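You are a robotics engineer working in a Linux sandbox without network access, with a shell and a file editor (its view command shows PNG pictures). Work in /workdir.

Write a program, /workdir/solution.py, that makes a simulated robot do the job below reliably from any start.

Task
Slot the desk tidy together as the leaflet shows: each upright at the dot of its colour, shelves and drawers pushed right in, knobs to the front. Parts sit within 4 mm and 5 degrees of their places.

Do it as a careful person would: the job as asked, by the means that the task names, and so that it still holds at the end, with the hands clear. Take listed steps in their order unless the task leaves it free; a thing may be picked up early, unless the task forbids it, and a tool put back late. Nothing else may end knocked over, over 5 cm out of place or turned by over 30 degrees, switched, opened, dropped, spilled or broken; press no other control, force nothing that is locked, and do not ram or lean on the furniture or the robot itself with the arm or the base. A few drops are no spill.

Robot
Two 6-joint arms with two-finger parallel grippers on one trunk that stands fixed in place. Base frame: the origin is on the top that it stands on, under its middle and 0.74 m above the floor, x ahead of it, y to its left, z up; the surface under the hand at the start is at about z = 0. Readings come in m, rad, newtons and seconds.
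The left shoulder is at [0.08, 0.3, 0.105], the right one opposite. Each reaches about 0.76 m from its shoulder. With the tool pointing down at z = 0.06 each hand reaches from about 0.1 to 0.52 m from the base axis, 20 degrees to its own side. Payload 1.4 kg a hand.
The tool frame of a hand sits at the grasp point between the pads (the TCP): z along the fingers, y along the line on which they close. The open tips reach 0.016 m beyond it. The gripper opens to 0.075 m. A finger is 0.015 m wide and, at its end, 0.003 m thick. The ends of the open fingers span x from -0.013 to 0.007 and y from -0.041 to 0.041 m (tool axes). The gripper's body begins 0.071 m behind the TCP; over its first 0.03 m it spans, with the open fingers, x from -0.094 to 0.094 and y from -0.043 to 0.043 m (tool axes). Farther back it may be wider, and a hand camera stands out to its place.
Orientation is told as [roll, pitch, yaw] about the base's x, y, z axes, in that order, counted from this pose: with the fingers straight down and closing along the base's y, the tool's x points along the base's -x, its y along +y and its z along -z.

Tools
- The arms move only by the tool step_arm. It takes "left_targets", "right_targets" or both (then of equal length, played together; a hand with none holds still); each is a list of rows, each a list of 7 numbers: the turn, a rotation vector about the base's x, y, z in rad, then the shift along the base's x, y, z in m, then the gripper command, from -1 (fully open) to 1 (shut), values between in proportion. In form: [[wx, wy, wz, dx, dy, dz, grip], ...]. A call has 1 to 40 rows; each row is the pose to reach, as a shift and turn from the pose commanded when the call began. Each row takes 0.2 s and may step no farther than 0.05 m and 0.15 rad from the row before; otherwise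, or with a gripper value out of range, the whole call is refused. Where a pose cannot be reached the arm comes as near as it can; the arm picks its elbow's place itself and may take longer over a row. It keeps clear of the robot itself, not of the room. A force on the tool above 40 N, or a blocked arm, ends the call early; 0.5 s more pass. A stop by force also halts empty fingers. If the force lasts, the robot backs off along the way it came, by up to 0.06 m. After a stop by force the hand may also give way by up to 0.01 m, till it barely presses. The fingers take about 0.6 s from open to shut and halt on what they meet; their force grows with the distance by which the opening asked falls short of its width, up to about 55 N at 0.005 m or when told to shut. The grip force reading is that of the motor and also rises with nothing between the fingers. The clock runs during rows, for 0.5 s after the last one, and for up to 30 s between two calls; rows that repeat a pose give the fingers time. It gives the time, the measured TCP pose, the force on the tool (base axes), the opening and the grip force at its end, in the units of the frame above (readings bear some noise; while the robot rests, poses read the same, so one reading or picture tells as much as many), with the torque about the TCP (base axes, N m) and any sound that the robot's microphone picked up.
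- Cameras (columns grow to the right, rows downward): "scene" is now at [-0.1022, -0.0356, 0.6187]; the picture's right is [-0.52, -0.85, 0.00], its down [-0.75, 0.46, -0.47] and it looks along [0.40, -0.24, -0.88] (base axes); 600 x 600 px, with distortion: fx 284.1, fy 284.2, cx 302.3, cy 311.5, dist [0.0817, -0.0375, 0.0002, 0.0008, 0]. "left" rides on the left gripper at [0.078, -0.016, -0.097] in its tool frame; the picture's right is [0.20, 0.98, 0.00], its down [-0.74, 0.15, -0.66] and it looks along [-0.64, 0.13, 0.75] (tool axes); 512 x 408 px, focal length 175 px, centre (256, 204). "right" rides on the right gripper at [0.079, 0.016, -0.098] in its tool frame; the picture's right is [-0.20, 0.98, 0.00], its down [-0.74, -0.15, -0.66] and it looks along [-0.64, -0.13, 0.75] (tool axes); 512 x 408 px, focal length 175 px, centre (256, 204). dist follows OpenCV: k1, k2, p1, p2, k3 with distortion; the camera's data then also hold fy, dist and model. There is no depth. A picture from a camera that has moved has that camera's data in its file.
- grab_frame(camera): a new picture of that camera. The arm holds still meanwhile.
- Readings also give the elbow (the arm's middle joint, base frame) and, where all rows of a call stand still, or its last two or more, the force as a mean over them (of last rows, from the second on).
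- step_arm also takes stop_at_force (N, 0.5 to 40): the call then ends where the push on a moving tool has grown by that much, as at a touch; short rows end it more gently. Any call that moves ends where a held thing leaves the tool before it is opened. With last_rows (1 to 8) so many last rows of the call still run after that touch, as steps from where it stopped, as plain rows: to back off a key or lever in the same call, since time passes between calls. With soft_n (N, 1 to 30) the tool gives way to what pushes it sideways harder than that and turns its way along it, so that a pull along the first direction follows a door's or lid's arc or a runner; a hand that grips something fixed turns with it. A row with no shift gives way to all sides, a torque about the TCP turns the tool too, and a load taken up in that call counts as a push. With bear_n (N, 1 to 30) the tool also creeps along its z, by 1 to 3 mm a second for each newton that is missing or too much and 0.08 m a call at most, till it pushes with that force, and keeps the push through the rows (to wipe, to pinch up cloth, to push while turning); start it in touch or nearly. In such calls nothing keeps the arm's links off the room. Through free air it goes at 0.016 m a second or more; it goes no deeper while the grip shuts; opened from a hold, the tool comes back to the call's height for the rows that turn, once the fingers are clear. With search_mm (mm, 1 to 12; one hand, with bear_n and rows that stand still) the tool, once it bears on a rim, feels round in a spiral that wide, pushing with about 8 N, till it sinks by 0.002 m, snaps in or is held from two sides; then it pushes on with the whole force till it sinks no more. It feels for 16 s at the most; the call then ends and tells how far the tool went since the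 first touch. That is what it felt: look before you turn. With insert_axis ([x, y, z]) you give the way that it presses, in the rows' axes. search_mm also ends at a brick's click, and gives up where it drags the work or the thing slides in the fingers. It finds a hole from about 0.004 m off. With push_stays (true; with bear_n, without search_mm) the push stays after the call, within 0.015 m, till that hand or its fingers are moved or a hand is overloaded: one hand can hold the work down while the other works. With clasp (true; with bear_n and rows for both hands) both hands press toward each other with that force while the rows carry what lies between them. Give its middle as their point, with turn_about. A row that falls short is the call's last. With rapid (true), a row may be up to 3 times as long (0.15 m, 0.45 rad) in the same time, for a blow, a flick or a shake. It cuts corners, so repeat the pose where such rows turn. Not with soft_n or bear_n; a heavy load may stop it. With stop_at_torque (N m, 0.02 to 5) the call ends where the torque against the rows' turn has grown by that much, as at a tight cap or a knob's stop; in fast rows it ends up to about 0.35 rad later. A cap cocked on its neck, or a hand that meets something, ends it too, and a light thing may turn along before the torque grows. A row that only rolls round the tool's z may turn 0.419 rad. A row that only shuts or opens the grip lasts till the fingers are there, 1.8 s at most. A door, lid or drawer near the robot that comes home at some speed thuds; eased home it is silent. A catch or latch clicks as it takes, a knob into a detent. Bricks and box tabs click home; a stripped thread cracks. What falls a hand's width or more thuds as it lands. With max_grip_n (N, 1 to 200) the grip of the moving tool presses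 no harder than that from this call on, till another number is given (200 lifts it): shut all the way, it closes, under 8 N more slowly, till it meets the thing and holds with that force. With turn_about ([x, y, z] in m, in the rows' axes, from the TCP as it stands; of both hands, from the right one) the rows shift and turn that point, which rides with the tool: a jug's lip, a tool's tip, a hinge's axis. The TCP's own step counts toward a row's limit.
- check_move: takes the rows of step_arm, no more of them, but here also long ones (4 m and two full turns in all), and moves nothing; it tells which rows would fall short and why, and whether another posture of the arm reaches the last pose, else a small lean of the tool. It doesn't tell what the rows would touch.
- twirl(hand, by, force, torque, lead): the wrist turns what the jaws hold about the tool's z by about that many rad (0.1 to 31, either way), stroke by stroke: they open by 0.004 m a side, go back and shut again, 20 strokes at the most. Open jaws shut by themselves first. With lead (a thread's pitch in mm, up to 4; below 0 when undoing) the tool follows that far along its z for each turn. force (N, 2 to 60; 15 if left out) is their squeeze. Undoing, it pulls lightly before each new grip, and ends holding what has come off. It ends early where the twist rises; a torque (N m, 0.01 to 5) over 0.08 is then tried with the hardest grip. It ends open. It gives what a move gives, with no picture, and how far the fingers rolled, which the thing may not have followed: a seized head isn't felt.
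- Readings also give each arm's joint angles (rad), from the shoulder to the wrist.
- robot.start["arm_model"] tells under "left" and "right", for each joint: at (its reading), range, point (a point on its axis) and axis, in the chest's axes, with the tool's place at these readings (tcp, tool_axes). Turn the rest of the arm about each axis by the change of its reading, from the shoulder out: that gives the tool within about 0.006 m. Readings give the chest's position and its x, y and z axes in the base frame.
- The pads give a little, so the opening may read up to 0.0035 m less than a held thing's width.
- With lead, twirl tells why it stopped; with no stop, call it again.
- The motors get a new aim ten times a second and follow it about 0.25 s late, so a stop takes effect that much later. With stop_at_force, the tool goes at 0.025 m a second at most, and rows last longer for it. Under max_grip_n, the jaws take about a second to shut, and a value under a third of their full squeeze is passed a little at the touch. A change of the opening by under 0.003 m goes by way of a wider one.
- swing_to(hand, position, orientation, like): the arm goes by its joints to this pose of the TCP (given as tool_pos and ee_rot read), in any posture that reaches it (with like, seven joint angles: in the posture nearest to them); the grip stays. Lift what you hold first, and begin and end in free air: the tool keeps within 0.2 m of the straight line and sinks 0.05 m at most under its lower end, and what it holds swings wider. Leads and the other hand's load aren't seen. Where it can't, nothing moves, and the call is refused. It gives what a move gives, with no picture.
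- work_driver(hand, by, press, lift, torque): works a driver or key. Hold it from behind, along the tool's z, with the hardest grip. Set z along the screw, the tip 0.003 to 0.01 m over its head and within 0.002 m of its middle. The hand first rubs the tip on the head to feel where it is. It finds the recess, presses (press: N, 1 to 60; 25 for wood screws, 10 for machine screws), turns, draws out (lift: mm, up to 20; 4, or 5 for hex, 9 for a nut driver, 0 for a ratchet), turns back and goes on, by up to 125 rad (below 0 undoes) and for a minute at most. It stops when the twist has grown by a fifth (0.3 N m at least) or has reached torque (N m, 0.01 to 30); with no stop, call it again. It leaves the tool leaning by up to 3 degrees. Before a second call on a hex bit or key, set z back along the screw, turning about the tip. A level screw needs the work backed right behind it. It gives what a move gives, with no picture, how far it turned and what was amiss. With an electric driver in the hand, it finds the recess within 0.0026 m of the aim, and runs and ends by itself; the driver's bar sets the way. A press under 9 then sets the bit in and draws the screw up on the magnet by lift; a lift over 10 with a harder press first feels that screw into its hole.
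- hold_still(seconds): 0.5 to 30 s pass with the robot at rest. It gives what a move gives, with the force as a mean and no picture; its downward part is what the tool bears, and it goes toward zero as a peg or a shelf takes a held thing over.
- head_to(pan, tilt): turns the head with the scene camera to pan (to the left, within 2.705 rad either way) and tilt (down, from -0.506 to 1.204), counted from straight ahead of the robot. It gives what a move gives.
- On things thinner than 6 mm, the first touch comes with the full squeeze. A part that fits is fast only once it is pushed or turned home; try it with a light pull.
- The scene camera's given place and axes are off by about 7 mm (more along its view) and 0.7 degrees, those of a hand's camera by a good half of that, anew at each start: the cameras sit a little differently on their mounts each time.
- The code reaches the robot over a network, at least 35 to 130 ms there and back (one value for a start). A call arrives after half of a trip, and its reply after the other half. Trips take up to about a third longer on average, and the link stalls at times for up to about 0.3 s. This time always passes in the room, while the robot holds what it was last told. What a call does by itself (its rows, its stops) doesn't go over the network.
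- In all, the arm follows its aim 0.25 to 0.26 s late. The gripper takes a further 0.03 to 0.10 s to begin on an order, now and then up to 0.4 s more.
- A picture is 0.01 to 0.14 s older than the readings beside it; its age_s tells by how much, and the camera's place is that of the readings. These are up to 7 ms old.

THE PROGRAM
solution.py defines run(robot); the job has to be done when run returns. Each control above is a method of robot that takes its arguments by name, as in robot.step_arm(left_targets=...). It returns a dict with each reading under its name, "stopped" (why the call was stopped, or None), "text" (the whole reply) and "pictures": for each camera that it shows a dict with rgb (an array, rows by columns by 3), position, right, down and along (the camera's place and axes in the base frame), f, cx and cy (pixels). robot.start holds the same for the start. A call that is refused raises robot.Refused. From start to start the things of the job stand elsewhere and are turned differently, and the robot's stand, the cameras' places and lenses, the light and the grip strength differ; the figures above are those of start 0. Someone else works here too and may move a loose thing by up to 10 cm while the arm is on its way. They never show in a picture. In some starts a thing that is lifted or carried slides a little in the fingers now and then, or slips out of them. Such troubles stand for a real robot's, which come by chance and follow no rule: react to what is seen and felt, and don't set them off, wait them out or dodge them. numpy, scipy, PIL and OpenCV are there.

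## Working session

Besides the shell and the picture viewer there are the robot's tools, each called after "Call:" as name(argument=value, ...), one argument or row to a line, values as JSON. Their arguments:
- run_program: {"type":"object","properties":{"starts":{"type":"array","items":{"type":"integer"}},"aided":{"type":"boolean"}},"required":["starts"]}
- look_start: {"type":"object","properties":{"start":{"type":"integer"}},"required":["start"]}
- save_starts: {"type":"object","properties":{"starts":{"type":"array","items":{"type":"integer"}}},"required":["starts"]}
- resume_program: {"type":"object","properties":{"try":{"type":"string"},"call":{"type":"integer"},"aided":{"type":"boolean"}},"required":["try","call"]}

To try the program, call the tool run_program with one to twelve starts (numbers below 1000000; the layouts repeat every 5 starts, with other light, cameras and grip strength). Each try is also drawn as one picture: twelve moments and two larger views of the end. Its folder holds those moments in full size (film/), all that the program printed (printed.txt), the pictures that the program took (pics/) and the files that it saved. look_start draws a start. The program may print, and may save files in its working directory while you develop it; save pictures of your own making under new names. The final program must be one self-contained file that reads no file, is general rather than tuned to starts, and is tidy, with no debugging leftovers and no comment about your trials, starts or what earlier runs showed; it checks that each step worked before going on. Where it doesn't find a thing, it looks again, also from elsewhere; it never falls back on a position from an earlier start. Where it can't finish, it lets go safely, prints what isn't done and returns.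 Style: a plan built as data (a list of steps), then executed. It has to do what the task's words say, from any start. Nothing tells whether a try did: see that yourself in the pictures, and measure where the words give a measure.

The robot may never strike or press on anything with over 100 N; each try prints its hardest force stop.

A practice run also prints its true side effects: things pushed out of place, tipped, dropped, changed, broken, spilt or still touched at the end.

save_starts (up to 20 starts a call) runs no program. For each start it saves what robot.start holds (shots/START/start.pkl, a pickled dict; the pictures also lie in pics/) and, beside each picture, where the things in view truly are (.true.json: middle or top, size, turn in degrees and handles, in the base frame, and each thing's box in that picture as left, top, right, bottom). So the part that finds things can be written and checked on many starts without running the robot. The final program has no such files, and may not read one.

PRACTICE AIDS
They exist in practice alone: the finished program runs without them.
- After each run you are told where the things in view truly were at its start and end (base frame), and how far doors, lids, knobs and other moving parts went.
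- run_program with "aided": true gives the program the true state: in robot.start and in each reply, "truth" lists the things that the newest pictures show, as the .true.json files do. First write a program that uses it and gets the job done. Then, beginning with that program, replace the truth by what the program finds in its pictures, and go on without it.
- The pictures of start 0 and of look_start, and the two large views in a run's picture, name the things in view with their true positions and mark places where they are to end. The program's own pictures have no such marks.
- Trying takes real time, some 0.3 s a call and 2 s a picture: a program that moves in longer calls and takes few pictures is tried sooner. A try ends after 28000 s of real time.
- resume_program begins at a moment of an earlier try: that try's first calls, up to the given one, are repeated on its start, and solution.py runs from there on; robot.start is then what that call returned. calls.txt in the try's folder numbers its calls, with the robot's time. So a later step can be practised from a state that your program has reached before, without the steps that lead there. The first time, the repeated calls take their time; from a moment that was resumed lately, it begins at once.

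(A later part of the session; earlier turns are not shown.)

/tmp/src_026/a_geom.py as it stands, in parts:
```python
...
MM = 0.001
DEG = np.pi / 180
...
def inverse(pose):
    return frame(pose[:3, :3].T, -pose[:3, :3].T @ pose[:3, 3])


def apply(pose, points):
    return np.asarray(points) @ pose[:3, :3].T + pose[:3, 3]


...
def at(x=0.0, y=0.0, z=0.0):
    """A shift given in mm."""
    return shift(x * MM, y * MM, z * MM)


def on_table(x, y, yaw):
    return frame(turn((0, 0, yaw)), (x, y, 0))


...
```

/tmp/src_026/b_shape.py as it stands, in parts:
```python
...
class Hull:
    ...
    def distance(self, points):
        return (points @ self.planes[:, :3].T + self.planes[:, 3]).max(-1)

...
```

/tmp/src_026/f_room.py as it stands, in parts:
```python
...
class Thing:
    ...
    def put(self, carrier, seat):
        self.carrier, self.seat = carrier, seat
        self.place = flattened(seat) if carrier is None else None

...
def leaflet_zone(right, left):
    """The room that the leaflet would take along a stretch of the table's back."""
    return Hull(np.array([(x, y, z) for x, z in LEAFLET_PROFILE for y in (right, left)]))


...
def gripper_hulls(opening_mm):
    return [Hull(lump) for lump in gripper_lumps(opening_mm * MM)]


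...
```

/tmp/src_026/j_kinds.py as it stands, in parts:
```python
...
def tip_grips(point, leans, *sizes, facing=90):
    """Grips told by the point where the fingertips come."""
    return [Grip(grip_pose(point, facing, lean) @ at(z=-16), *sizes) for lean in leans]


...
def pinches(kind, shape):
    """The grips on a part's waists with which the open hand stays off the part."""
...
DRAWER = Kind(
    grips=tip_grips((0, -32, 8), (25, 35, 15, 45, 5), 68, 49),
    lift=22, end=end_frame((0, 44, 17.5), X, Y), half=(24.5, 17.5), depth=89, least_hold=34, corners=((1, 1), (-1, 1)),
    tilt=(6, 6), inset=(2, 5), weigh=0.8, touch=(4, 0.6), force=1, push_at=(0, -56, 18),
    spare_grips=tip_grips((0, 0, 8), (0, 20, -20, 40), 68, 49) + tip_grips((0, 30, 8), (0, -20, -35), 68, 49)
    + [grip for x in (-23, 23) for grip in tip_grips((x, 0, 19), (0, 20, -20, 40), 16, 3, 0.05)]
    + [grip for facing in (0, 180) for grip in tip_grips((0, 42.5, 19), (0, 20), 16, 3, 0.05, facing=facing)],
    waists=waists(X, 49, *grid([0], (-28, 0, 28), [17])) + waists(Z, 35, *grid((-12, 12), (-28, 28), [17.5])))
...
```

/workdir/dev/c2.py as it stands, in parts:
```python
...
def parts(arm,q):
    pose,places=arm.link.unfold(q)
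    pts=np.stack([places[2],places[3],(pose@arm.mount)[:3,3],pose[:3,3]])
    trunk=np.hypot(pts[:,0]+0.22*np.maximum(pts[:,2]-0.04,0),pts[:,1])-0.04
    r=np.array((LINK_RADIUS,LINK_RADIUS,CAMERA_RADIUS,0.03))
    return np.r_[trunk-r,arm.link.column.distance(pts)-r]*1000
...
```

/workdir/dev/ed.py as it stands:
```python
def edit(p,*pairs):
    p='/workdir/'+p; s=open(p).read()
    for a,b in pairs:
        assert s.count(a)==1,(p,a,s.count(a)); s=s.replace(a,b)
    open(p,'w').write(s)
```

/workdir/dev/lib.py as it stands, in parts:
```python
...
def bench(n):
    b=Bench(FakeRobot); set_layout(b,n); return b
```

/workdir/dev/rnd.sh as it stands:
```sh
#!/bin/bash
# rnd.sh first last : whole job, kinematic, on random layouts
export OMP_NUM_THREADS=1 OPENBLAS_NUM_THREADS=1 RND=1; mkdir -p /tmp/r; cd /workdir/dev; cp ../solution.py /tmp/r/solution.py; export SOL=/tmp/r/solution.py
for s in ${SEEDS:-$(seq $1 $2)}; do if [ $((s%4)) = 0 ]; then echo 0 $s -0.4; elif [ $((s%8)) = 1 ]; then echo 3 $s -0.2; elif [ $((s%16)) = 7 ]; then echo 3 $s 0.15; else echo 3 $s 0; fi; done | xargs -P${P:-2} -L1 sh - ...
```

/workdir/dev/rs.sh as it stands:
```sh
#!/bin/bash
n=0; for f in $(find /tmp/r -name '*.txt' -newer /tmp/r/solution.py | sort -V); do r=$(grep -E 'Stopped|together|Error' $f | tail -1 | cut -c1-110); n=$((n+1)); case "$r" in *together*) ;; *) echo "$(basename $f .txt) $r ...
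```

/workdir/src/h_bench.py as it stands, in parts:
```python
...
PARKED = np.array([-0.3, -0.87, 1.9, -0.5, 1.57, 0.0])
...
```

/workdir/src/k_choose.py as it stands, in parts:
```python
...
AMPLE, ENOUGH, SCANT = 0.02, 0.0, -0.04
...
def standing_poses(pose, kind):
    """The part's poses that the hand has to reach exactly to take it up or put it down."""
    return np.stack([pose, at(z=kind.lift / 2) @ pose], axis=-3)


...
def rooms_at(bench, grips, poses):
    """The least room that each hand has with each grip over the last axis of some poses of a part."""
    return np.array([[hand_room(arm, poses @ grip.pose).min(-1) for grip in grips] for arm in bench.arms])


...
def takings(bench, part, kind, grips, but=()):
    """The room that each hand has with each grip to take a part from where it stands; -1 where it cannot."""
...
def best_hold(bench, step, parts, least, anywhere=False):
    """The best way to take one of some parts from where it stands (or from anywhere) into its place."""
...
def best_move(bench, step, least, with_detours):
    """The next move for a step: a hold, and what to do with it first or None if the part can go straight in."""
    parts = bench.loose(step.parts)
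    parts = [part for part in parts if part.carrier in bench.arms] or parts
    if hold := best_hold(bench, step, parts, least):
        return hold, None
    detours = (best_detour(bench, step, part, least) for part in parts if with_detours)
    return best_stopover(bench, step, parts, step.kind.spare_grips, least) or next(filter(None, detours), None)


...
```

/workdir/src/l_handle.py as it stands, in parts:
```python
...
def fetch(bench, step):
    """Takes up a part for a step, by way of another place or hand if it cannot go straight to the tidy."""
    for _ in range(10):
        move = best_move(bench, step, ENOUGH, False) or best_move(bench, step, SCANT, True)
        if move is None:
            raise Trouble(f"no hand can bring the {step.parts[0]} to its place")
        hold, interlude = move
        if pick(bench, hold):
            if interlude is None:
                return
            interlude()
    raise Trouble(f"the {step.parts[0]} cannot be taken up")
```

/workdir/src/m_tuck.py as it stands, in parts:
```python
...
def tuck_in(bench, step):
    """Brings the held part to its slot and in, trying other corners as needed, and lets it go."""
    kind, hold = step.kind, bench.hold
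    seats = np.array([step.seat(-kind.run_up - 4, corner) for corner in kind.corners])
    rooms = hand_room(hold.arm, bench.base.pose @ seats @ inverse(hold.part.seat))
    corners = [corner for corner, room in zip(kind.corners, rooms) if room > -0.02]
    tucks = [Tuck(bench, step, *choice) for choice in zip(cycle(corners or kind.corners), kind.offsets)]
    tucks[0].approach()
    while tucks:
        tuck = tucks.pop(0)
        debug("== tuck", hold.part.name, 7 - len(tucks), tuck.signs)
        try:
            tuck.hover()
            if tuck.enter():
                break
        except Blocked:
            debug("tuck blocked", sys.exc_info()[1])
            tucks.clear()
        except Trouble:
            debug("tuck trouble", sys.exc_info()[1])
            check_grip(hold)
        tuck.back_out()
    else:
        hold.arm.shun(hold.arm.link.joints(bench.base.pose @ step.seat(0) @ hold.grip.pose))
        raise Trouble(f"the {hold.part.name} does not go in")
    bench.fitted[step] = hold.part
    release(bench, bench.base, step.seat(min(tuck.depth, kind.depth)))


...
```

```bash
cd /workdir; for s in 76 88; do wc -l /tmp/r/$s.txt; tail -5 /tmp/r/$s.txt | cut -c1-200; done; grep -v "travel\|settle\|held\|find \|learn\|offsets\| > " /tmp/r/59.txt | sed -n '/STEP 8/,$p' | cut -c1-200 | head -40; which py-spy; cat dev/stub.py | head -120
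```

```text
447 /tmp/r/76.txt
  35.6 hold slot the panda rail over the uprights panda rail right 7 14
  35.6 hold slide the lemon panel down the middle lemon panel right 1 76
  35.6 push right [-0.15 -0.09 -0.98] [ 0.85  0.49 -0.17]
  35.6 hold push in the left shelf shelf 1 right 1 42
  35.6 
451 /tmp/r/88.txt
  33.8 hold stand the blue upright at its dot blue upright right 0 14
  33.8 hold slot the panda rail over the uprights panda rail right 5 14
  33.8 hold slide the lemon panel down the middle lemon panel right 1 76
  33.8 push right [-0.15 -0.09 -0.98] [ 0.85  0.49 -0.17]
  33.8 hold push in the left shelf
 414.4 STEP 8 slide the lemon panel down the middle 
 414.4 zones [array([-1.,  1.])]
 414.4 hold slide the lemon panel down the middle lemon panel left 15 26
 425.0   refit lemon panel 0.9 300 [0. 0. 0. 0. 0. 0.]
 430.6 gripped lemon panel [ 0.1  -0.06 -0.03  0.   -0.    0.02] 0.005300000000000015
 441.0 == tuck lemon panel 0 [1 1 1]
 448.8 tuck blocked the left arm does not get to the slot
Trying again to slide the lemon panel down the middle: the lemon panel does not go in.
 451.6 TROUBLE the lemon panel does not go in
 463.2 zones [array([-1.,  1.])]
 474.8 == tuck lemon panel 0 [1 1 1]
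 482.6 tuck blocked the left arm does not get to the slot
Trying again to slide the lemon panel down the middle: the lemon panel does not go in.
 485.4 TROUBLE the lemon panel does not go in
 497.0 zones [array([-1.,  1.])]
 508.6 == tuck lemon panel 0 [1 1 1]
 516.4 tuck blocked the left arm does not get to the slot
Trying again to slide the lemon panel down the middle: the lemon panel does not go in.
 519.2 TROUBLE the lemon panel does not go in
 530.8 zones [array([-1.,  1.])]
 542.4 == tuck lemon panel 0 [1 1 1]
 550.2 tuck blocked the left arm does not get to the slot
Stopped: the lemon panel does not go in. Not done: slide the lemon panel down the middle; push in the left shelf; push in the lower right shelf; push in the upper right shelf; push in the pink drawer;
cpu 21.221996545791626 sim 576.8000000000003 looks 73 calls 210
"""kinematic stand-in: python3 stub.py START"""
import sys,pickle,time,os
import types
mod=types.ModuleType('sol'); sys.modules['sol']=mod; g=mod.__dict__; g['STUB']=1
exec(compile(open(os.environ.get('SOL','/workdir/solution.py')).read(),'/workdir/solution.py','exec'),g); globals().update({k:v for k,v in g.items() if not k.startswith('__')})
BAND=np.array([6,15,15,14,12,12])*1e-3
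class Robot:
    class Refused(Exception): pass
    def __init__(s,n):
        s.start=pickle.load(open(f'/workdir/shots/{n}/start.pkl','rb')); s.r=dict(s.start); s.t=0
        s.pose={h:frame(Rotation.from_euler('xyz',s.r[h+'_ee_rot']).as_matrix()@TOOL_DOWN,s.r[h+'_tool_pos']) for h in HANDS}
        s.q={h:Linkage(h).joints(s.pose[h]) for h in HANDS}
        s.mount={h:inverse(s.pose[h])@View(s.start['pictures'][h]).read for h in HANDS}
        s.thick={h:0 for h in HANDS}; s.looks=0; s.w={}; s.calls=0
    def step_arm(s,**k):
        s.calls+=1
        for h in HANDS:
            if h+'_targets' not in k: continue
            rows=np.array(k[h+'_targets']); assert len(rows)<=40 and np.isfinite(rows).all()
            P=s.pose[h]; prev=P
            for r in rows:
                Q=frame(turn(r[:3])@P[:3,:3],P[:3,3]+r[3:6]); d=pose_twist(inverse(prev)@Q); prev=Q
                assert norm(d[:3])<=.05 and norm(d[3:])<=.15,d
                c=Linkage(h).joints(Q); assert np.isfinite(c).all(); BAND=Linkage(h).friction(c)*1.05; s.q[h]=np.clip(s.q[h],c-BAND,c+BAND)
            s.pose[h]=Q; Q=Linkage(h).pose(s.q[h]); s.t+=.2*len(rows)+.6
            w=(1-r[6])/2*.075
            if w==0 and s.w.setdefault(h,.075)>0:
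                s.thick[h]=0; Q0=Q; Q=B[0].arms[HANDS.index(h)].link.pose(s.q[h])
                for t in B[0].known():
                    y=np.arange(-s.w[h]/2,s.w[h]/2,.0002); ins=t.shape.contains(apply(inverse(t.pose)@Q,np.c_[0*y,y,0*y+(.0125 if t.name=='base' else .009)]))
                    if 'upright' in t.name and s.w[h]<.06: ins=t.shape.hull.distance(apply(inverse(t.pose)@Q,np.c_[0*y,y,0*y+.009]))<0
                    if 'shelf' in t.name and t.name!='shelf rest': ins=np.any([t.shape.contains(apply(inverse(t.pose)@Q,np.c_[0*y,y,0*y+z])) for z in (.006,.009,.013)],0)
                    if not ins.any() and t.name!='base': ins=np.any([t.shape.contains(apply(inverse(t.pose)@Q,np.c_[0*y+x,y,0*y+z])) for z in (.011,.013,.0155) for x in (-.004,0,.004)],0)
                    if ins.any() and t.name not in ('long holder','short holder','shelf rest'): s.thick[h]=max(s.thick[h],np.ptp(y[ins])-.0005)
            if g.get('LOST',[0])[0]: s.thick[h]=0
            Q=Linkage(h).pose(s.q[h]); s.w[h]=w; s.r.update({h+'_tool_pos':Q[:3,3].tolist(),h+'_ee_rot':Rotation.from_matrix(Q[:3,:3]@TOOL_DOWN).as_euler('xyz').tolist(),h+'_opening':w if w else s.thick[h],'t':s.t})
        return dict(s.r)
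    def grab_frame(s,camera):
        s.looks+=1
        p=dict(s.start['pictures'][camera])
        if camera!='scene':
            C=Linkage(camera).pose(s.q[camera])@s.mount[camera]; p.update(position=C[:3,3],right=C[:3,0],down=C[:3,1],along=C[:3,2])
        return {'pictures':{camera:p}}
    def __getattr__(s,k): return lambda **kw: dict(s.r)
class FakeFit(Fit):
    def __init__(s,view,bodies,twists,others=(),reach=10,traced=None):
        s.amounts=np.zeros(twists.shape[1]); s.motion=np.eye(4); s.quality=.9; s.count=300; s.doubt=twists@twists.T*1e-2
g['Fit']=FakeFit
N=int(sys.argv[1]); B=[]
rng=np.random.default_rng(int(sys.argv[2]) if len(sys.argv)>2 else 0); DY=float(sys.argv[3]) if len(sys.argv)>3 else 0
def random_layout(dy):
    L={k:np.array(v,float) for k,v in LAYOUTS.items()}; kit=g['_kit'](); out={}
    for v in L.values(): v[0,1]+=.4
    cols=[Linkage(h).column for h in HANDS]+[(h,np.eye(4)) for h in TRUNK]
    def free(k,P,m):
        pts=apply(P,kit[k].shape.hull.dots(.01))[None]
        return gaps_to(cols+[(kit[j].shape.hull,p) for j,p in out.items() if j!=k],pts).min()>m and pts[0,:,0].max()<.53
    for k,v in L.items():
        lo,hi=v[:,:2].min(0)-.012,v[:,:2].max(0)+.012
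        for _ in range(999):
            x,y=rng.uniform(lo,hi); P=on_table(x,y+dy,rng.uniform(-122,-55)*DEG)
            if free(k,P,.015): break
        out[k]=P
    if rng.random()<.5:
        k=rng.choice(['base','pink drawer','mint drawer','purple drawer'])
        for _ in range(99):
            a=rng.uniform(0,6.28); d=rng.uniform(.04,.1); P=shift(d*np.cos(a),d*np.sin(a))@out[k]
            if free(k,P,.005): out[k]=P; print('moved',k); break
    print('layout',dy,{k:tw(p)[[0,1,5]].round().tolist() for k,p in out.items()}); return out
RANDOM=random_layout(DY) if 'RND' in os.environ else None
def locate(self,view,root,area,tilt):
    if RANDOM and not B:
        for a in self.arms: a.link.correct(np.r_[rng.normal(size=6)*(.5,.5,.6,2.3,1.5,2.7),0,0,0])
    B[:]=[self]
    if RANDOM: return RANDOM[root.name],.9
    x,y,w=LAYOUTS[root.name][N%5]; e=rng.normal(size=3)*(len(sys.argv)>2)
    return on_table(x+e[0]*.006,y+DY+e[1]*.006,(w+e[2]*6)*DEG)@shift(y=0.006*('drawer' in root.name)),0.9
Bench.locate=locate
def sort_uprights(b,v):
    for c,x in (('green',-57),('red',-19),('blue',19),('yellow',57)): b.things[c+' upright'].seat=at(x)
    return True
def enter(t):
    t.hold.arm.settle(t.tool(t.values(u=0,v=0,skew=0,tilt=0,w=0))); t.hold.arm.settle(t.tool(t.values(u=0,v=0,skew=0,tilt=0,w=t.hold.depth))); return True
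Tuck.enter=enter
g['depth_in_picture']=lambda b,v,st:(.9,st.kind.depth if st.kind is PANEL else st.depth_of(b.fitted[st].seat))
g['likely_bearing']=lambda v,G,t:np.zeros(t.shape[1]); g['leaflet_zones']=lambda v:[leaflet_zone(-1,1)]; g['sort_uprights']=sort_uprights; g['keep']=lambda *a:None; g['save_log']=lambda:None
def fake_lie(views,body,others,lumps,area,steadiness):
    b=B[0]; part=[t for t in b.things.values() if t.shape is body[0]][0]; c=part.middle
    flats={'upright':[Y*1.57,-Y*1.57,0*X],'rail':[X*1.57,-X*1.57],'panel':[X*1.57,-X*1.57],'board':[0*X],'drawer':[Y*1.57,-X*1.57,Y*3.14,0*X]}.get(part.name.split()[-1],[0*X]); flat=flats[rng.integers(len(flats))]
    for _ in range(3000):
        P=spin(z=rng.uniform(0,6.28) if flat.any() else heading(body[1]))@spin(*flat)@shift(*-part.shape.middle); P=shift(*c[:2]+rng.normal(size=2)*.08,-apply(P,part.shape.hull.corners)[:,2].min())@P
        if gaps_round(b,P[None],part.shape.hull.dots(.01),[part])[0]>0.02 and apply(P,part.shape.middle)[0]>.16: break
    return .9,P
g['likely_lie']=fake_lie
_refit=Bench.refit; Bench.refit=lambda s,v,p,sp,q: q!=0.6 and _refit(s,v,p,sp,q)
if 'STOP' in os.environ:
    del g['PLAN'][2:]; g['attempt']=lambda b,s:s.action(b,s)
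t=time.time(); r=Robot(N); g['run'](r); print('cpu',time.time()-t,'sim',r.t,'looks',r.looks,'calls',r.calls)which: no py-spy in (/usr/local/sbin:/usr/local/bin:/usr/sbin:/usr/bin:/sbin:/bin)
```

```bash
cd /workdir; for s in 76 88; do grep "^layout\|moved" /tmp/r/$s.txt | cut -c1-330; grep "base pose\|rehearsal" /tmp/r/$s.txt | cut -c1-170 | awk 'NR<=8 || NR>56'; done; pkill -f "stub.py 0 76"; pkill -f "stub.py 0 88"
```

```text
moved mint drawer
layout -0.4 {'base': [295.0, -275.0, -76.0], 'long holder': [407.0, 13.0, -107.0], 'short holder': [206.0, -546.0, -118.0], 'shelf rest': [189.0, -28.0, -101.0], 'pink drawer': [168.0, -685.0, -107.0], 'mint drawer': [343.0, -773.0, -72.0], 'purple drawer': [477.0, -656.0, -61.0]}
  35.6 base pose [ 325.  -315.1   -0.    -0.    -0.  -172.5] 0.017 [0.22 0.2  0.24 0.23 0.16 0.24 0.24 0.19 0.1  0.17 0.13 0.05 0.05]
  35.6 rehearsal fails push in the mint drawer [ 325.  -315.1   -0.    -0.    -0.  -172.5]
  35.6 base pose [ 325.  -270.1   -0.    -0.    -0.  -135. ] 0.015 [0.23 0.25 0.25 0.24 0.25 0.22 0.24 0.19 0.17 0.16 0.25 0.02 0.07]
  35.6 rehearsal fails push in the lower right shelf [ 325.  -270.1   -0.    -0.    -0.  -135. ]
  35.6 base pose [ 325.  -360.1   -0.    -0.    -0.  -165. ] 0.013 [0.23 0.25 0.25 0.24 0.23 0.25 0.23 0.19 0.19 0.18 0.25 0.04 0.1 ]
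  35.6 rehearsal fails push in the mint drawer [ 325.  -360.1   -0.    -0.    -0.  -165. ]
  35.6 base pose [ 385.  -330.1   -0.     0.     0.   -90. ] 0.017 [0.16 0.25 0.25 0.24 0.25 0.02 0.06 0.03 0.09 0.19 0.   0.   0.04]
  35.6 rehearsal fails slot the panda rail over the uprights [ 385.  -330.1   -0.     0.     0.   -90. ]
  35.6 base pose [ 325.  -315.1   -0.    -0.    -0.  -172.5] 0.017 [0.22 0.2  0.24 0.23 0.16 0.24 0.24 0.19 0.1  0.17 0.13 0.05 0.05]
  35.6 rehearsal fails push in the mint drawer [ 325.  -315.1   -0.    -0.    -0.  -172.5]
  35.6 base pose [ 325.  -270.1   -0.    -0.    -0.  -135. ] 0.015 [0.23 0.25 0.25 0.24 0.25 0.22 0.24 0.19 0.17 0.16 0.25 0.02 0.07]
  35.6 rehearsal fails push in the lower right shelf [ 325.  -270.1   -0.    -0.    -0.  -135. ]
  35.6 base pose [ 325.  -360.1   -0.    -0.    -0.  -165. ] 0.013 [0.23 0.25 0.25 0.24 0.23 0.25 0.23 0.19 0.19 0.18 0.25 0.04 0.1 ]
  35.6 rehearsal fails push in the mint drawer [ 325.  -360.1   -0.    -0.    -0.  -165. ]
  35.6 base pose [ 385.  -330.1   -0.     0.     0.   -90. ] 0.017 [0.16 0.25 0.25 0.24 0.25 0.02 0.06 0.03 0.09 0.19 0.   0.   0.04]
  35.6 rehearsal fails push in the left shelf [ 385.  -330.1   -0.     0.     0.   -90. ]
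  35.6 base pose [ 340.  -240.1   -0.    -0.    -0.  -120. ] 0.01 [0.23 0.25 0.25 0.24 0.25 0.22 0.25 0.19 0.16 0.16 0.25 0.01 0.08]
moved base
layout -0.4 {'base': [260.0, -341.0, -76.0], 'long holder': [415.0, -15.0, -114.0], 'short holder': [169.0, -540.0, -108.0], 'shelf rest': [165.0, -23.0, -77.0], 'pink drawer': [218.0, -668.0, -65.0], 'mint drawer': [211.0, -753.0, -85.0], 'purple drawer': [476.0, -714.0, -61.0]}
  33.8 base pose [ 325.   -376.18   -0.     -0.     -0.   -172.5 ] 0.017 [0.23 0.23 0.24 0.23 0.22 0.22 0.24 0.18 0.18 0.18 0.25 0.09 0.07]
  33.8 rehearsal fails push in the purple drawer [ 325.   -376.18   -0.     -0.     -0.   -172.5 ]
  33.8 base pose [ 325.   -271.18   -0.     -0.     -0.   -135.  ] 0.011 [0.23 0.24 0.25 0.23 0.25 0.22 0.24 0.18 0.17 0.16 0.25 0.16 0.03]
  33.8 rehearsal fails push in the lower right shelf [ 325.   -271.18   -0.     -0.     -0.   -135.  ]
  33.8 base pose [ 325.   -346.18   -0.     -0.     -0.   -165.  ] 0.013 [0.23 0.23 0.25 0.23 0.22 0.22 0.23 0.18 0.18 0.17 0.25 0.09 0.05]
  33.8 rehearsal fails push in the purple drawer [ 325.   -346.18   -0.     -0.     -0.   -165.  ]
  33.8 base pose [ 310.   -286.18   -0.     -0.     -0.   -142.5 ] 0.012 [0.23 0.24 0.25 0.23 0.2  0.22 0.19 0.18 0.16 0.13 0.25 0.08 0.03]
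  33.8 rehearsal fails push in the lower right shelf [ 310.   -286.18   -0.     -0.     -0.   -142.5 ]
  33.8 base pose [ 325.   -376.18   -0.     -0.     -0.   -172.5 ] 0.017 [0.23 0.23 0.24 0.23 0.22 0.22 0.24 0.18 0.18 0.18 0.25 0.09 0.07]
```

```bash
cd /workdir/dev; cat > /tmp/prof.py <<'E'
import faulthandler,sys,runpy
faulthandler.dump_traceback_later(100,repeat=False,exit=True)
sys.argv=['stub.py','0','88','-0.4']; runpy.run_path('stub.py',run_name='__main__')
E
OMP_NUM_THREADS=1 RND=1 python3 -u /tmp/prof.py > /tmp/p88.txt 2>&1; grep -n "base pose\|rehearsal" /tmp/p88.txt | cut -c1-150 | tail -8; tail -22 /tmp/p88.txt | cut -c1-150; ../dev/rs.sh
```

```text
408:  33.8 rehearsal fails slot the panda rail over the uprights [ 385.   -331.18   -0.      0.      0.    -90.  ]
409:  33.8 base pose [ 340.   -271.18   -0.     -0.     -0.   -120.  ] 0.014 [0.23 0.25 0.25 0.23 0.25 0.22 0.24 0.18 0.07 0.08 0.25 0.09 0.01]
420:  33.8 rehearsal fails push in the lower right shelf [ 340.   -271.18   -0.     -0.     -0.   -120.  ]
421:  33.8 base pose [ 310.   -331.18   -0.     -0.     -0.   -157.5 ] 0.025 [0.23 0.23 0.25 0.23 0.17 0.22 0.2  0.18 0.17 0.14 0.25 0.09 0.03]
442:  33.8 rehearsal fails push in the mint drawer [ 310.   -331.18   -0.     -0.     -0.   -157.5 ]
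443:  33.8 base pose [ 325.   -376.18   -0.     -0.     -0.   -172.5 ] 0.017 [0.23 0.23 0.24 0.23 0.22 0.22 0.24 0.18 0.18 0.18 0.25 0.09 0.07]
466:  33.8 rehearsal fails push in the purple drawer [ 325.   -376.18   -0.     -0.     -0.   -172.5 ]
467:  33.8 base pose [ 325.   -271.18   -0.     -0.     -0.   -135.  ] 0.011 [0.23 0.24 0.25 0.23 0.25 0.22 0.24 0.18 0.17 0.16 0.25 0.16 0.03]
  File "/workdir/solution.py", line 2076 in best_hold
  File "/workdir/solution.py", line 2140 in best_stopover
  File "/workdir/solution.py", line 2204 in best_move
  File "/workdir/solution.py", line 2183 in best_handover
  File "/workdir/solution.py", line 2194 in best_detour
  File "/workdir/solution.py", line 2203 in <genexpr>
  File "/workdir/solution.py", line 2204 in best_move
  File "/workdir/solution.py", line 2183 in best_handover
  File "/workdir/solution.py", line 2194 in best_detour
  File "/workdir/solution.py", line 2203 in <genexpr>
  File "/workdir/solution.py", line 2204 in best_move
  File "/workdir/solution.py", line 2244 in rehearse
  File "/workdir/solution.py", line 2301 in best_base_pose
  File "/workdir/solution.py", line 2485 in place_base
  File "/workdir/solution.py", line 2884 in attempt
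  File "/workdir/solution.py", line 2910 in run
  File "/workdir/solution.py", line 2986 in run
  File "stub.py", line 98 in <module>
  File "<frozen runpy>", line 88 in _run_code
  File "<frozen runpy>", line 98 in _run_module_code
  File "<frozen runpy>", line 294 in run_path
  File "/tmp/prof.py", line 3 in <module>
59 Stopped: the lemon panel does not go in. Not done: slide the lemon panel down the middle; push in the left she
76 
88 
106 
of 11
```

```bash
cd /workdir/dev; pkill -f rnd.sh; pkill xargs; pkill -f stub.py; cat > p_tmp.py <<'E'
from ed import edit
edit('src/k_choose.py',
('''        return hold, None
    detours = ''','''        return hold, None
    if not best_hold(bench, step, parts[:1], least, anywhere=True):
        return None
    detours = '''))
E
python3 p_tmp.py; cd ..; dev/build.sh dev/e4.py; cd dev; (OMP_NUM_THREADS=1 RND=1 timeout 400 python3 -u stub.py 0 88 -0.4 > /tmp/p88.txt 2>&1 & OMP_NUM_THREADS=1 RND=1 timeout 400 python3 -u stub.py 0 76 -0.4 > /tmp/p76.txt 2>&1; wait); for s in 76 88; do grep "rehearsal" /tmp/p$s.txt | cut -c1-150 | tail -14; tail -2 /tmp/p$s.txt | cut -c1-200; done
```

```text
 211.2 rehearsal fails push in the mint drawer [ 325.  -315.1   -0.    -0.    -0.  -172.5]
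 211.2 rehearsal fails push in the lower right shelf [ 325.  -270.1   -0.    -0.    -0.  -135. ]
 211.2 rehearsal fails push in the mint drawer [ 325.  -360.1   -0.    -0.    -0.  -165. ]
 211.2 rehearsal fails push in the left shelf [ 385.  -330.1   -0.     0.     0.   -90. ]
 211.2 rehearsal fails push in the lower right shelf [ 340.  -240.1   -0.    -0.    -0.  -120. ]
 211.2 rehearsal fails push in the left shelf [ 310.  -285.1   -0.     0.     0.   -82.5]
 211.2 rehearsal fails push in the left shelf [ 310.  -255.1   -0.     0.     0.   -37.5]
 211.2 rehearsal fails push in the mint drawer [295.  239.9  -0.    0.    0.  -30. ]
 211.2 rehearsal fails push in the lower right shelf [ 310.  -300.1   -0.    -0.    -0.  -142.5]
 211.2 rehearsal fails push in the mint drawer [ 325.  -195.1   -0.     0.     0.   -15. ]
 211.2 rehearsal fails push in the left shelf [ 370.  -360.1   -0.    -0.    -0.   -97.5]
 211.2 rehearsal fails slot the panda rail over the uprights [ 295.  -285.1   -0.     0.     0.   -30. ]
 211.2 rehearsal fails push in the left shelf [ 280.  -285.1   -0.     0.     0.   -82.5]
 211.2 rehearsal fails push in the mint drawer [ 310.  -345.1   -0.    -0.    -0.  -157.5]
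Stopped: there is no place for the base at which the hands reach all parts. Not done: set the base down within reach; stand the back board in the base; stand the red upright at its dot; stand the yell
cpu 389.99988532066345 sim 211.20000000000002 looks 24 calls 38
 123.0 rehearsal fails push in the purple drawer [310.   223.82  -0.     0.     0.   -30.  ]
 123.0 rehearsal fails slot the panda rail over the uprights [ 310.   -271.18   -0.      0.      0.    -15.  ]
 123.0 rehearsal fails push in the purple drawer [310.   298.82  -0.     0.     0.    -7.5 ]
 123.0 rehearsal fails slot the panda rail over the uprights [ 385.   -331.18   -0.      0.      0.    -90.  ]
 123.0 rehearsal fails push in the lower right shelf [ 340.   -271.18   -0.     -0.     -0.   -120.  ]
 123.0 rehearsal fails push in the mint drawer [ 310.   -331.18   -0.     -0.     -0.   -157.5 ]
 170.4 rehearsal fails push in the purple drawer [ 325.   -376.18   -0.     -0.     -0.   -172.5 ]
 170.4 rehearsal fails push in the lower right shelf [ 325.   -271.18   -0.     -0.     -0.   -135.  ]
 170.4 rehearsal fails push in the purple drawer [ 325.   -346.18   -0.     -0.     -0.   -165.  ]
 170.4 rehearsal fails push in the lower right shelf [ 310.   -286.18   -0.     -0.     -0.   -142.5 ]
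 170.4 rehearsal fails slot the panda rail over the uprights [ 370.   -361.18   -0.     -0.     -0.    -97.5 ]
 170.4 rehearsal fails push in the lower right shelf [ 310.   -361.18   -0.     -0.     -0.   -157.5 ]
 170.4 rehearsal fails push in the left shelf [ 310.   -286.18   -0.      0.      0.    -82.5 ]
 170.4 rehearsal fails stand the back board in the base [ 325.   -331.18   -0.      0.      0.    -45.  ]
 170.4 stopover shelf 1 right [ 366.29  -42.57   20.     -0.     -0.   -113.81]
 170.4 hold push in the upper right shelf shelf 1 right 0 72
```

```bash
cd /workdir/dev; cat > g4.py <<'E'
from lib import *
import lib
lib.debug=lambda *a:None
b=bench(0); b.zones=[leaflet_zone(-1,1)]
for a in b.arms: a.joints=PARKED.copy()
p=b.things['purple drawer']; P=pinches(DRAWER,p.shape)
for zones in ([leaflet_zone(-1,1)],[]):
  b.zones=zones
  for x,y,h in ((476,-714,-61),(343,-773,-72),(452,-693,-85),(476,-714,-90),(476,-714,-120),(400,-780,-60),(400,-780,-100)):
    p.put(None,on_table(x*MM,y*MM,h*DEG))
    out=[]
    for G in (DRAWER.grips,DRAWER.spare_grips,P):
        r=rooms_at(b,G,standing_poses(p.pose,DRAWER))[1]; t=takings(b,p,DRAWER,G)[1]
        out.append((round(r.max(),2),round(t.max(),2),int((t>0).sum())))
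    print(x,y,h,out)
E
python3 g4.py
```

```text
476 -714 -61 [(-1.0, -1.0, 0), (-1.0, -1.0, 0), (0.49, -1.0, 0)]
343 -773 -72 [(-1.0, -1.0, 0), (-1.0, -1.0, 0), (0.34, -1.0, 0)]
452 -693 -85 [(0.74, 0.74, 3), (0.65, 0.65, 3), (0.7, 0.7, 3)]
476 -714 -90 [(0.61, 0.61, 2), (0.45, 0.45, 2), (0.68, 0.57, 3)]
476 -714 -120 [(1.0, 0.73, 2), (0.69, 0.69, 3), (1.0, 0.82, 1)]
400 -780 -60 [(-1.0, -1.0, 0), (-1.0, -1.0, 0), (0.49, -1.0, 0)]
400 -780 -100 [(0.61, -1.0, 0), (0.44, 0.44, 2), (0.68, 0.42, 2)]
476 -714 -61 [(-1.0, -1.0, 0), (-1.0, -1.0, 0), (0.49, -1.0, 0)]
343 -773 -72 [(-1.0, -1.0, 0), (-1.0, -1.0, 0), (0.34, -1.0, 0)]
452 -693 -85 [(0.74, 0.74, 3), (0.65, 0.65, 3), (0.7, 0.7, 3)]
476 -714 -90 [(0.61, 0.61, 2), (0.45, 0.45, 2), (0.68, 0.57, 3)]
476 -714 -120 [(1.0, 0.73, 2), (0.69, 0.69, 3), (1.0, 0.82, 2)]
400 -780 -60 [(-1.0, -1.0, 0), (-1.0, -1.0, 0), (0.49, -1.0, 0)]
400 -780 -100 [(0.61, -1.0, 0), (0.44, 0.44, 2), (0.68, 0.42, 2)]
```

```bash
cd /workdir/dev; cat > g5.py <<'E'
from lib import *
import lib
lib.debug=lambda *a:None
b=bench(0)
for a in b.arms: a.joints=PARKED.copy()
p=b.things['purple drawer']; shape=p.shape
def gap(g):
    edges = np.concatenate([apply(inverse(g.pose @ at(z=-back)), shape.points) for back in (0, 10, 25)])
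    return round(min(hull.distance(edges).min() for hull in gripper_hulls(g.opening))/MM,1)
for x,z,lean in ((0,19,0),(0,19,20),(0,22,35),(5,21,35),(8,21,35),(8,22,45),(10,22,50),(0,22,45)):
    G=[tip_grips((x*s,42.5,z),[lean],16,3,0.05,facing=f)[0] for f,s in ((0,1),(180,-1),(0,-1),(180,1))]
    out=[]
    for X_,y,h in ((476,-714,-61),(343,-773,-72),(400,-780,-60),(490,-740,-55),(300,-820,-55)):
        p.put(None,on_table(X_*MM,y*MM,h*DEG))
        out.append(takings(b,p,DRAWER,G)[1].round(2).tolist())
    print(x,z,lean,[gap(g) for g in G],out)
E
python3 g5.py
```

```text
0 19 0 [1.4, 1.4, 1.4, 1.4] [[-1.0, -1.0, -1.0, -1.0], [-1.0, -1.0, -1.0, -1.0], [-1.0, -1.0, -1.0, -1.0], [-1.0, -1.0, -1.0, -1.0], [-1.0, -1.0, -1.0, -1.0]]
0 19 20 [6.3, 6.3, 6.3, 6.3] [[-1.0, -1.0, -1.0, -1.0], [-1.0, -1.0, -1.0, -1.0], [-1.0, -1.0, -1.0, -1.0], [-1.0, -1.0, -1.0, -1.0], [-1.0, -1.0, -1.0, -1.0]]
0 22 35 [4.2, 4.2, 4.2, 4.2] [[-1.0, -1.0, -1.0, -1.0], [0.63, -1.0, 0.63, -1.0], [0.35, -1.0, 0.35, -1.0], [-1.0, -1.0, -1.0, -1.0], [0.63, -1.0, 0.63, -1.0]]
5 21 35 [6.3, 6.3, -0.5, -0.5] [[-1.0, -1.0, -1.0, -1.0], [0.59, -1.0, 0.67, -1.0], [0.29, -1.0, 0.41, -1.0], [-1.0, -1.0, -1.0, -1.0], [0.59, -1.0, 0.67, -1.0]]
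8 21 35 [6.3, 6.3, -1.8, -1.8] [[-1.0, -1.0, -1.0, -1.0], [0.57, -1.0, 0.69, -1.0], [0.25, -1.0, 0.45, -1.0], [-1.0, -1.0, -1.0, -1.0], [0.56, -1.0, 0.7, -1.0]]
8 22 45 [5.7, 5.7, -2.1, -2.1] [[-1.0, -1.0, -1.0, -1.0], [0.91, -1.0, 1.0, -1.0], [0.72, -1.0, 0.83, -1.0], [-1.0, -1.0, -1.0, -1.0], [0.92, -1.0, 1.0, -1.0]]
10 22 50 [4.3, 4.3, -1.8, -1.8] [[-1.0, -1.0, -1.0, -1.0], [1.0, -1.0, -1.0, -1.0], [0.87, -1.0, -1.0, -1.0], [-1.0, -1.0, -1.0, -1.0], [1.0, -1.0, 0.99, -1.0]]
0 22 45 [0.0, 0.0, 0.0, 0.0] [[-1.0, -1.0, -1.0, -1.0], [0.96, -1.0, 0.96, -1.0], [0.78, -1.0, 0.78, -1.0], [-1.0, -1.0, -1.0, -1.0], [0.97, -1.0, 0.97, -1.0]]
```

```bash
cd /workdir/dev; cat > p_tmp.py <<'E'
from ed import edit
edit('src/j_kinds.py',
('''tip_grips((0, 42.5, 19), (0, 20), 16, 3, 0.05, facing=facing)''','''tip_grips((0, 42.5, 22), (0, 20, 35), 16, 3, 0.05, facing=facing)'''))
edit('src/m_tuck.py',
('''            tucks.clear()
''','''            tucks, hold.depth = [], 0
'''))
E
python3 p_tmp.py; cd ..; dev/build.sh dev/e4.py; sed -i 's/python3 stub.py \$0/timeout 240 python3 -u stub.py $0/' dev/rnd.sh; time (SEEDS="59 76 88 31 46 106" dev/rnd.sh); dev/rs.sh;  grep -v "travel\|settle\|held\|find \|learn\|offsets\| > " /tmp/r/59.txt | sed -n '/STEP 8/,$p' | cut -c1-200 | head -40
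```

```text
59 Stopped: the lemon panel does not go in. Not done: slide the lemon panel down the middle; push in the left she
88 
of 6
 414.4 STEP 8 slide the lemon panel down the middle 
 414.4 zones [array([-1.,  1.])]
 414.4 hold slide the lemon panel down the middle lemon panel right 7 42
 414.4 hold slide the lemon panel down the middle lemon panel left 15 26
 425.0   refit lemon panel 0.9 300 [0. 0. 0. 0. 0. 0.]
 430.6 gripped lemon panel [ 0.1  -0.06 -0.03  0.   -0.    0.02] 0.005300000000000015
 441.0 == tuck lemon panel 0 [1 1 1]
 448.8 tuck blocked the left arm does not get to the slot
Trying again to slide the lemon panel down the middle: the lemon panel does not go in.
 451.6 TROUBLE the lemon panel does not go in
 475.4 zones [array([-1.,  1.])]
 475.4 hold slide the lemon panel down the middle lemon panel right 7 42
 475.4 hold slide the lemon panel down the middle lemon panel left 15 26
 486.0   refit lemon panel 0.9 300 [0. 0. 0. 0. 0. 0.]
 491.6 gripped lemon panel [ 0.09 -0.05 -0.03  0.   -0.    0.02] 0.005300000000000015
 502.0 == tuck lemon panel 0 [1 1 1]
 509.8 tuck blocked the left arm does not get to the slot
Trying again to slide the lemon panel down the middle: the lemon panel does not go in.
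 512.6 TROUBLE the lemon panel does not go in
 536.4 zones [array([-1.,  1.])]
 536.4 hold slide the lemon panel down the middle lemon panel right 7 42
 536.4 hold slide the lemon panel down the middle lemon panel left 15 26
 547.0   refit lemon panel 0.9 300 [0. 0. 0. 0. 0. 0.]
 552.6 gripped lemon panel [ 0.09 -0.05 -0.03  0.   -0.    0.02] 0.005300000000000015
 563.0 == tuck lemon panel 0 [1 1 1]
 570.8 tuck blocked the left arm does not get to the slot
Trying again to slide the lemon panel down the middle: the lemon panel does not go in.
 573.6 TROUBLE the lemon panel does not go in
 597.4 zones [array([-1.,  1.])]
 597.4 hold slide the lemon panel down the middle lemon panel right 7 42
 597.4 hold slide the lemon panel down the middle lemon panel left 15 26
 608.0   refit lemon panel 0.9 300 [0. 0. 0. 0. 0. 0.]
 613.6 gripped lemon panel [ 0.09 -0.05 -0.03  0.   -0.    0.02] 0.005300000000000015
 624.0 == tuck lemon panel 0 [1 1 1]
 631.8 tuck blocked the left arm does not get to the slot
Stopped: the lemon panel does not go in. Not done: slide the lemon panel down the middle; push in the left shelf; push in the lower right shelf; push in the upper right shelf; push in the pink drawer;
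cpu 24.240631580352783 sim 658.4000000000009 looks 88 calls 246
real	4m24.782s
user	7m35.331s
sys	0m1.835s
```

```bash
cd /workdir; grep "^layout" /tmp/r/59.txt; grep "base pose" /tmp/r/59.txt | tail -2; sed -n '/STEP 8/,$p' /tmp/r/59.txt | grep -v "find \|learn\|offsets" | head -24 | cut -c1-200; grep "base pose\|rehearsal" /tmp/r/88.txt | tail -3
```

```text
layout 0.0 {'base': [278.0, 117.0, -114.0], 'long holder': [374.0, 414.0, -115.0], 'short holder': [326.0, -135.0, -75.0], 'shelf rest': [169.0, 386.0, -68.0], 'pink drawer': [178.0, -205.0, -69.0], 'mint drawer': [252.0, -392.0, -118.0], 'purple drawer': [443.0, -114.0, -121.0]}
  41.8 base pose [220.    61.29  -0.     0.     0.   -75.  ] 0.019 [-0.04  0.16  0.23  0.23  0.25 -0.04 -0.04  0.    0.04  0.06 -0.04 -0.04  0.08]
  41.8 base pose [280.   121.29  -0.     0.     0.   -90.  ] 0.025 [ 0.07  0.05  0.05  0.23  0.23 -0.02 -0.03  0.04  0.04  0.06  0.02 -0.01  0.17]
 414.4 STEP 8 slide the lemon panel down the middle 
 414.4 zones [array([-1.,  1.])]
 414.4 hold slide the lemon panel down the middle lemon panel right 7 42
 414.4 hold slide the lemon panel down the middle lemon panel left 15 26
 415.6 travel left 0.025 2 0.82 [-0.48  0.36  1.39  1.47  1.57  0.61]
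 425.0   refit lemon panel 0.9 300 [0. 0. 0. 0. 0. 0.]
 426.0   settle [ 0.32 -0.01  0.01 -0.   -0.    0.  ] [-1.  1.  1. -1.  1.  1.] 0.11
 430.6 gripped lemon panel [ 0.1  -0.06 -0.03  0.   -0.    0.02] 0.005300000000000015
 433.4   settle [-0.   -0.02  0.05 -0.02 -0.02 -0.02] [-1. -1. -1.  1.  1.  1.] 0.01
 433.4   held lemon panel 0.9 300 [-0. -0.  0.  0. -0.  0.]
 433.4   held lemon panel 0.9 300 [ 0. -0. -3.  0. -0.  0.]
 433.4 travel left 0.025 4 0.62 [ 0.44 -0.2   1.87  1.47  1.39  1.98]
 441.0   held lemon panel 0.9 300 [0. 0. 0. 0. 0. 0.]
 441.0   held lemon panel 0.9 300 [ 0.  0. -3.  0.  0.  0.]
 441.0 == tuck lemon panel 0 [1 1 1]
 442.8   settle [ 0.06  0.18 -0.81 44.33  1.06 31.17] [ 1.  1. -1.  1.  1.  1.] 9.98
 444.0   settle [-0.06  0.14 -0.14 42.83  0.01 31.16] [ 1.  1. -1.  1.  1.  1.] 9.72
 445.2   settle [-0.06  0.14  0.04 42.81 -0.16 31.15] [ 1.  1. -1.  1.  1.  1.] 9.76
 446.4   settle [-0.06  0.14  0.04 42.81 -0.16 31.15] [ 1.  1. -1.  1.  1.  1.] 9.76
 446.4   held lemon panel 0.9 300 [ 0.  0.  0.  0.  0. -0.]
 446.4   held lemon panel 0.9 300 [ 0. -0. -3.  0.  0. -0.]
 447.6   settle [ 0.19  0.08  0.39 44.65  0.35 32.92] [1. 1. 1. 1. 1. 1.] 10.29
 448.8   settle [-0.01  0.08  0.15 44.65 -0.01 32.92] [1. 1. 1. 1. 1. 1.] 10.2
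 448.8 tuck blocked the left arm does not get to the slot
  75.6 base pose [310.   223.82  -0.     0.     0.   -30.  ] 0.022 [0.05 0.12 0.21 0.17 0.22 0.23 0.22 0.13 0.18 0.18 0.1  0.25 0.08]
  75.6 rehearsal fails push in the purple drawer [310.   223.82  -0.     0.     0.   -30.  ]
  75.6 base pose [ 310.   -271.18   -0.      0.      0.    -15.  ] 0.028 [ 0.05  0.16  0.24  0.23  0.23 -0.04 -0.05  0.18  0.18  0.21  0.09  0.25  0.08]
```

```bash
cd /workdir/dev; cat > p_tmp.py <<'E'
from ed import edit
edit('src/l_handle.py',
('''        move = best_move(bench, step, ENOUGH, False) or best_move(bench, step, SCANT, True)
''','''        moves = (best_move(bench, step, least, least < ENOUGH) for least in (ENOUGH, SCANT / 4, SCANT))
        move = next(filter(None, moves), None)
'''))
E
python3 p_tmp.py; cd ..; dev/build.sh dev/e4.py; time (SEEDS="59 101 102 103 104 105 106 107 108 109 110 111 112 113 114 115 116 117 118 119 120 121" dev/rnd.sh); dev/rs.sh;  grep -v "travel\|settle\|held\|find \|learn\|offsets\| > " /tmp/r/59.txt | sed -n '/STEP 8/,$p' | cut -c1-200 | head -20
```

```text
of 22
 481.8 STEP 8 slide the lemon panel down the middle 
 481.8 zones [array([-1.,  1.])]
 481.8 hold slide the lemon panel down the middle lemon panel right 7 42
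 481.8 hold slide the lemon panel down the middle lemon panel right 7 42
 481.8 hold slide the lemon panel down the middle lemon panel right 7 42
 481.8 hold slide the lemon panel down the middle lemon panel left 12 34
 481.8 handover lemon panel right [ 313.36   57.33  249.16   60.1   -16.02 -145.2 ] grip [  0.    13.    12.    69.28  69.28 -69.28] 70
 481.8 handover lemon panel left [348.39  60.92 251.3  -52.59 -17.85 163.71] grip [   0.    -12.19   49.19 -100.84 -100.84  -41.77] 70
 495.0   refit lemon panel 0.9 300 [0. 0. 0. 0. 0. 0.]
 499.4 gripped lemon panel [-0.01 -0.01 -0.    0.01 -0.    0.  ] 0.06929999999999958
 508.4 hold slide the lemon panel down the middle lemon panel right 7 42
 508.4 hold slide the lemon panel down the middle lemon panel right 7 42
 508.4 hold slide the lemon panel down the middle lemon panel left 12 34
 508.4 handover lemon panel right [ 313.36   57.33  249.16   60.1   -16.02 -145.2 ] grip [  0.    13.    12.    69.28  69.28 -69.28] 70
 516.0   refit lemon panel 0.9 300 [0. 0. 0. 0. 0. 0.]
 517.6   refit lemon panel 0.9 300 [0. 0. 0. 0. 0. 0.]
 521.2 gripped lemon panel [ 0.01  0.02  0.   -0.    0.   -0.  ] 0.06929999999999958
 544.0 hold slide the lemon panel down the middle lemon panel left 12 34
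 555.6   refit lemon panel 0.9 300 [0. 0. 0. 0. 0. 0.]
 557.2   refit lemon panel 0.9 300 [0. 0. 0. 0. 0. 0.]
real	6m25.798s
user	12m11.918s
sys	0m7.427s
```

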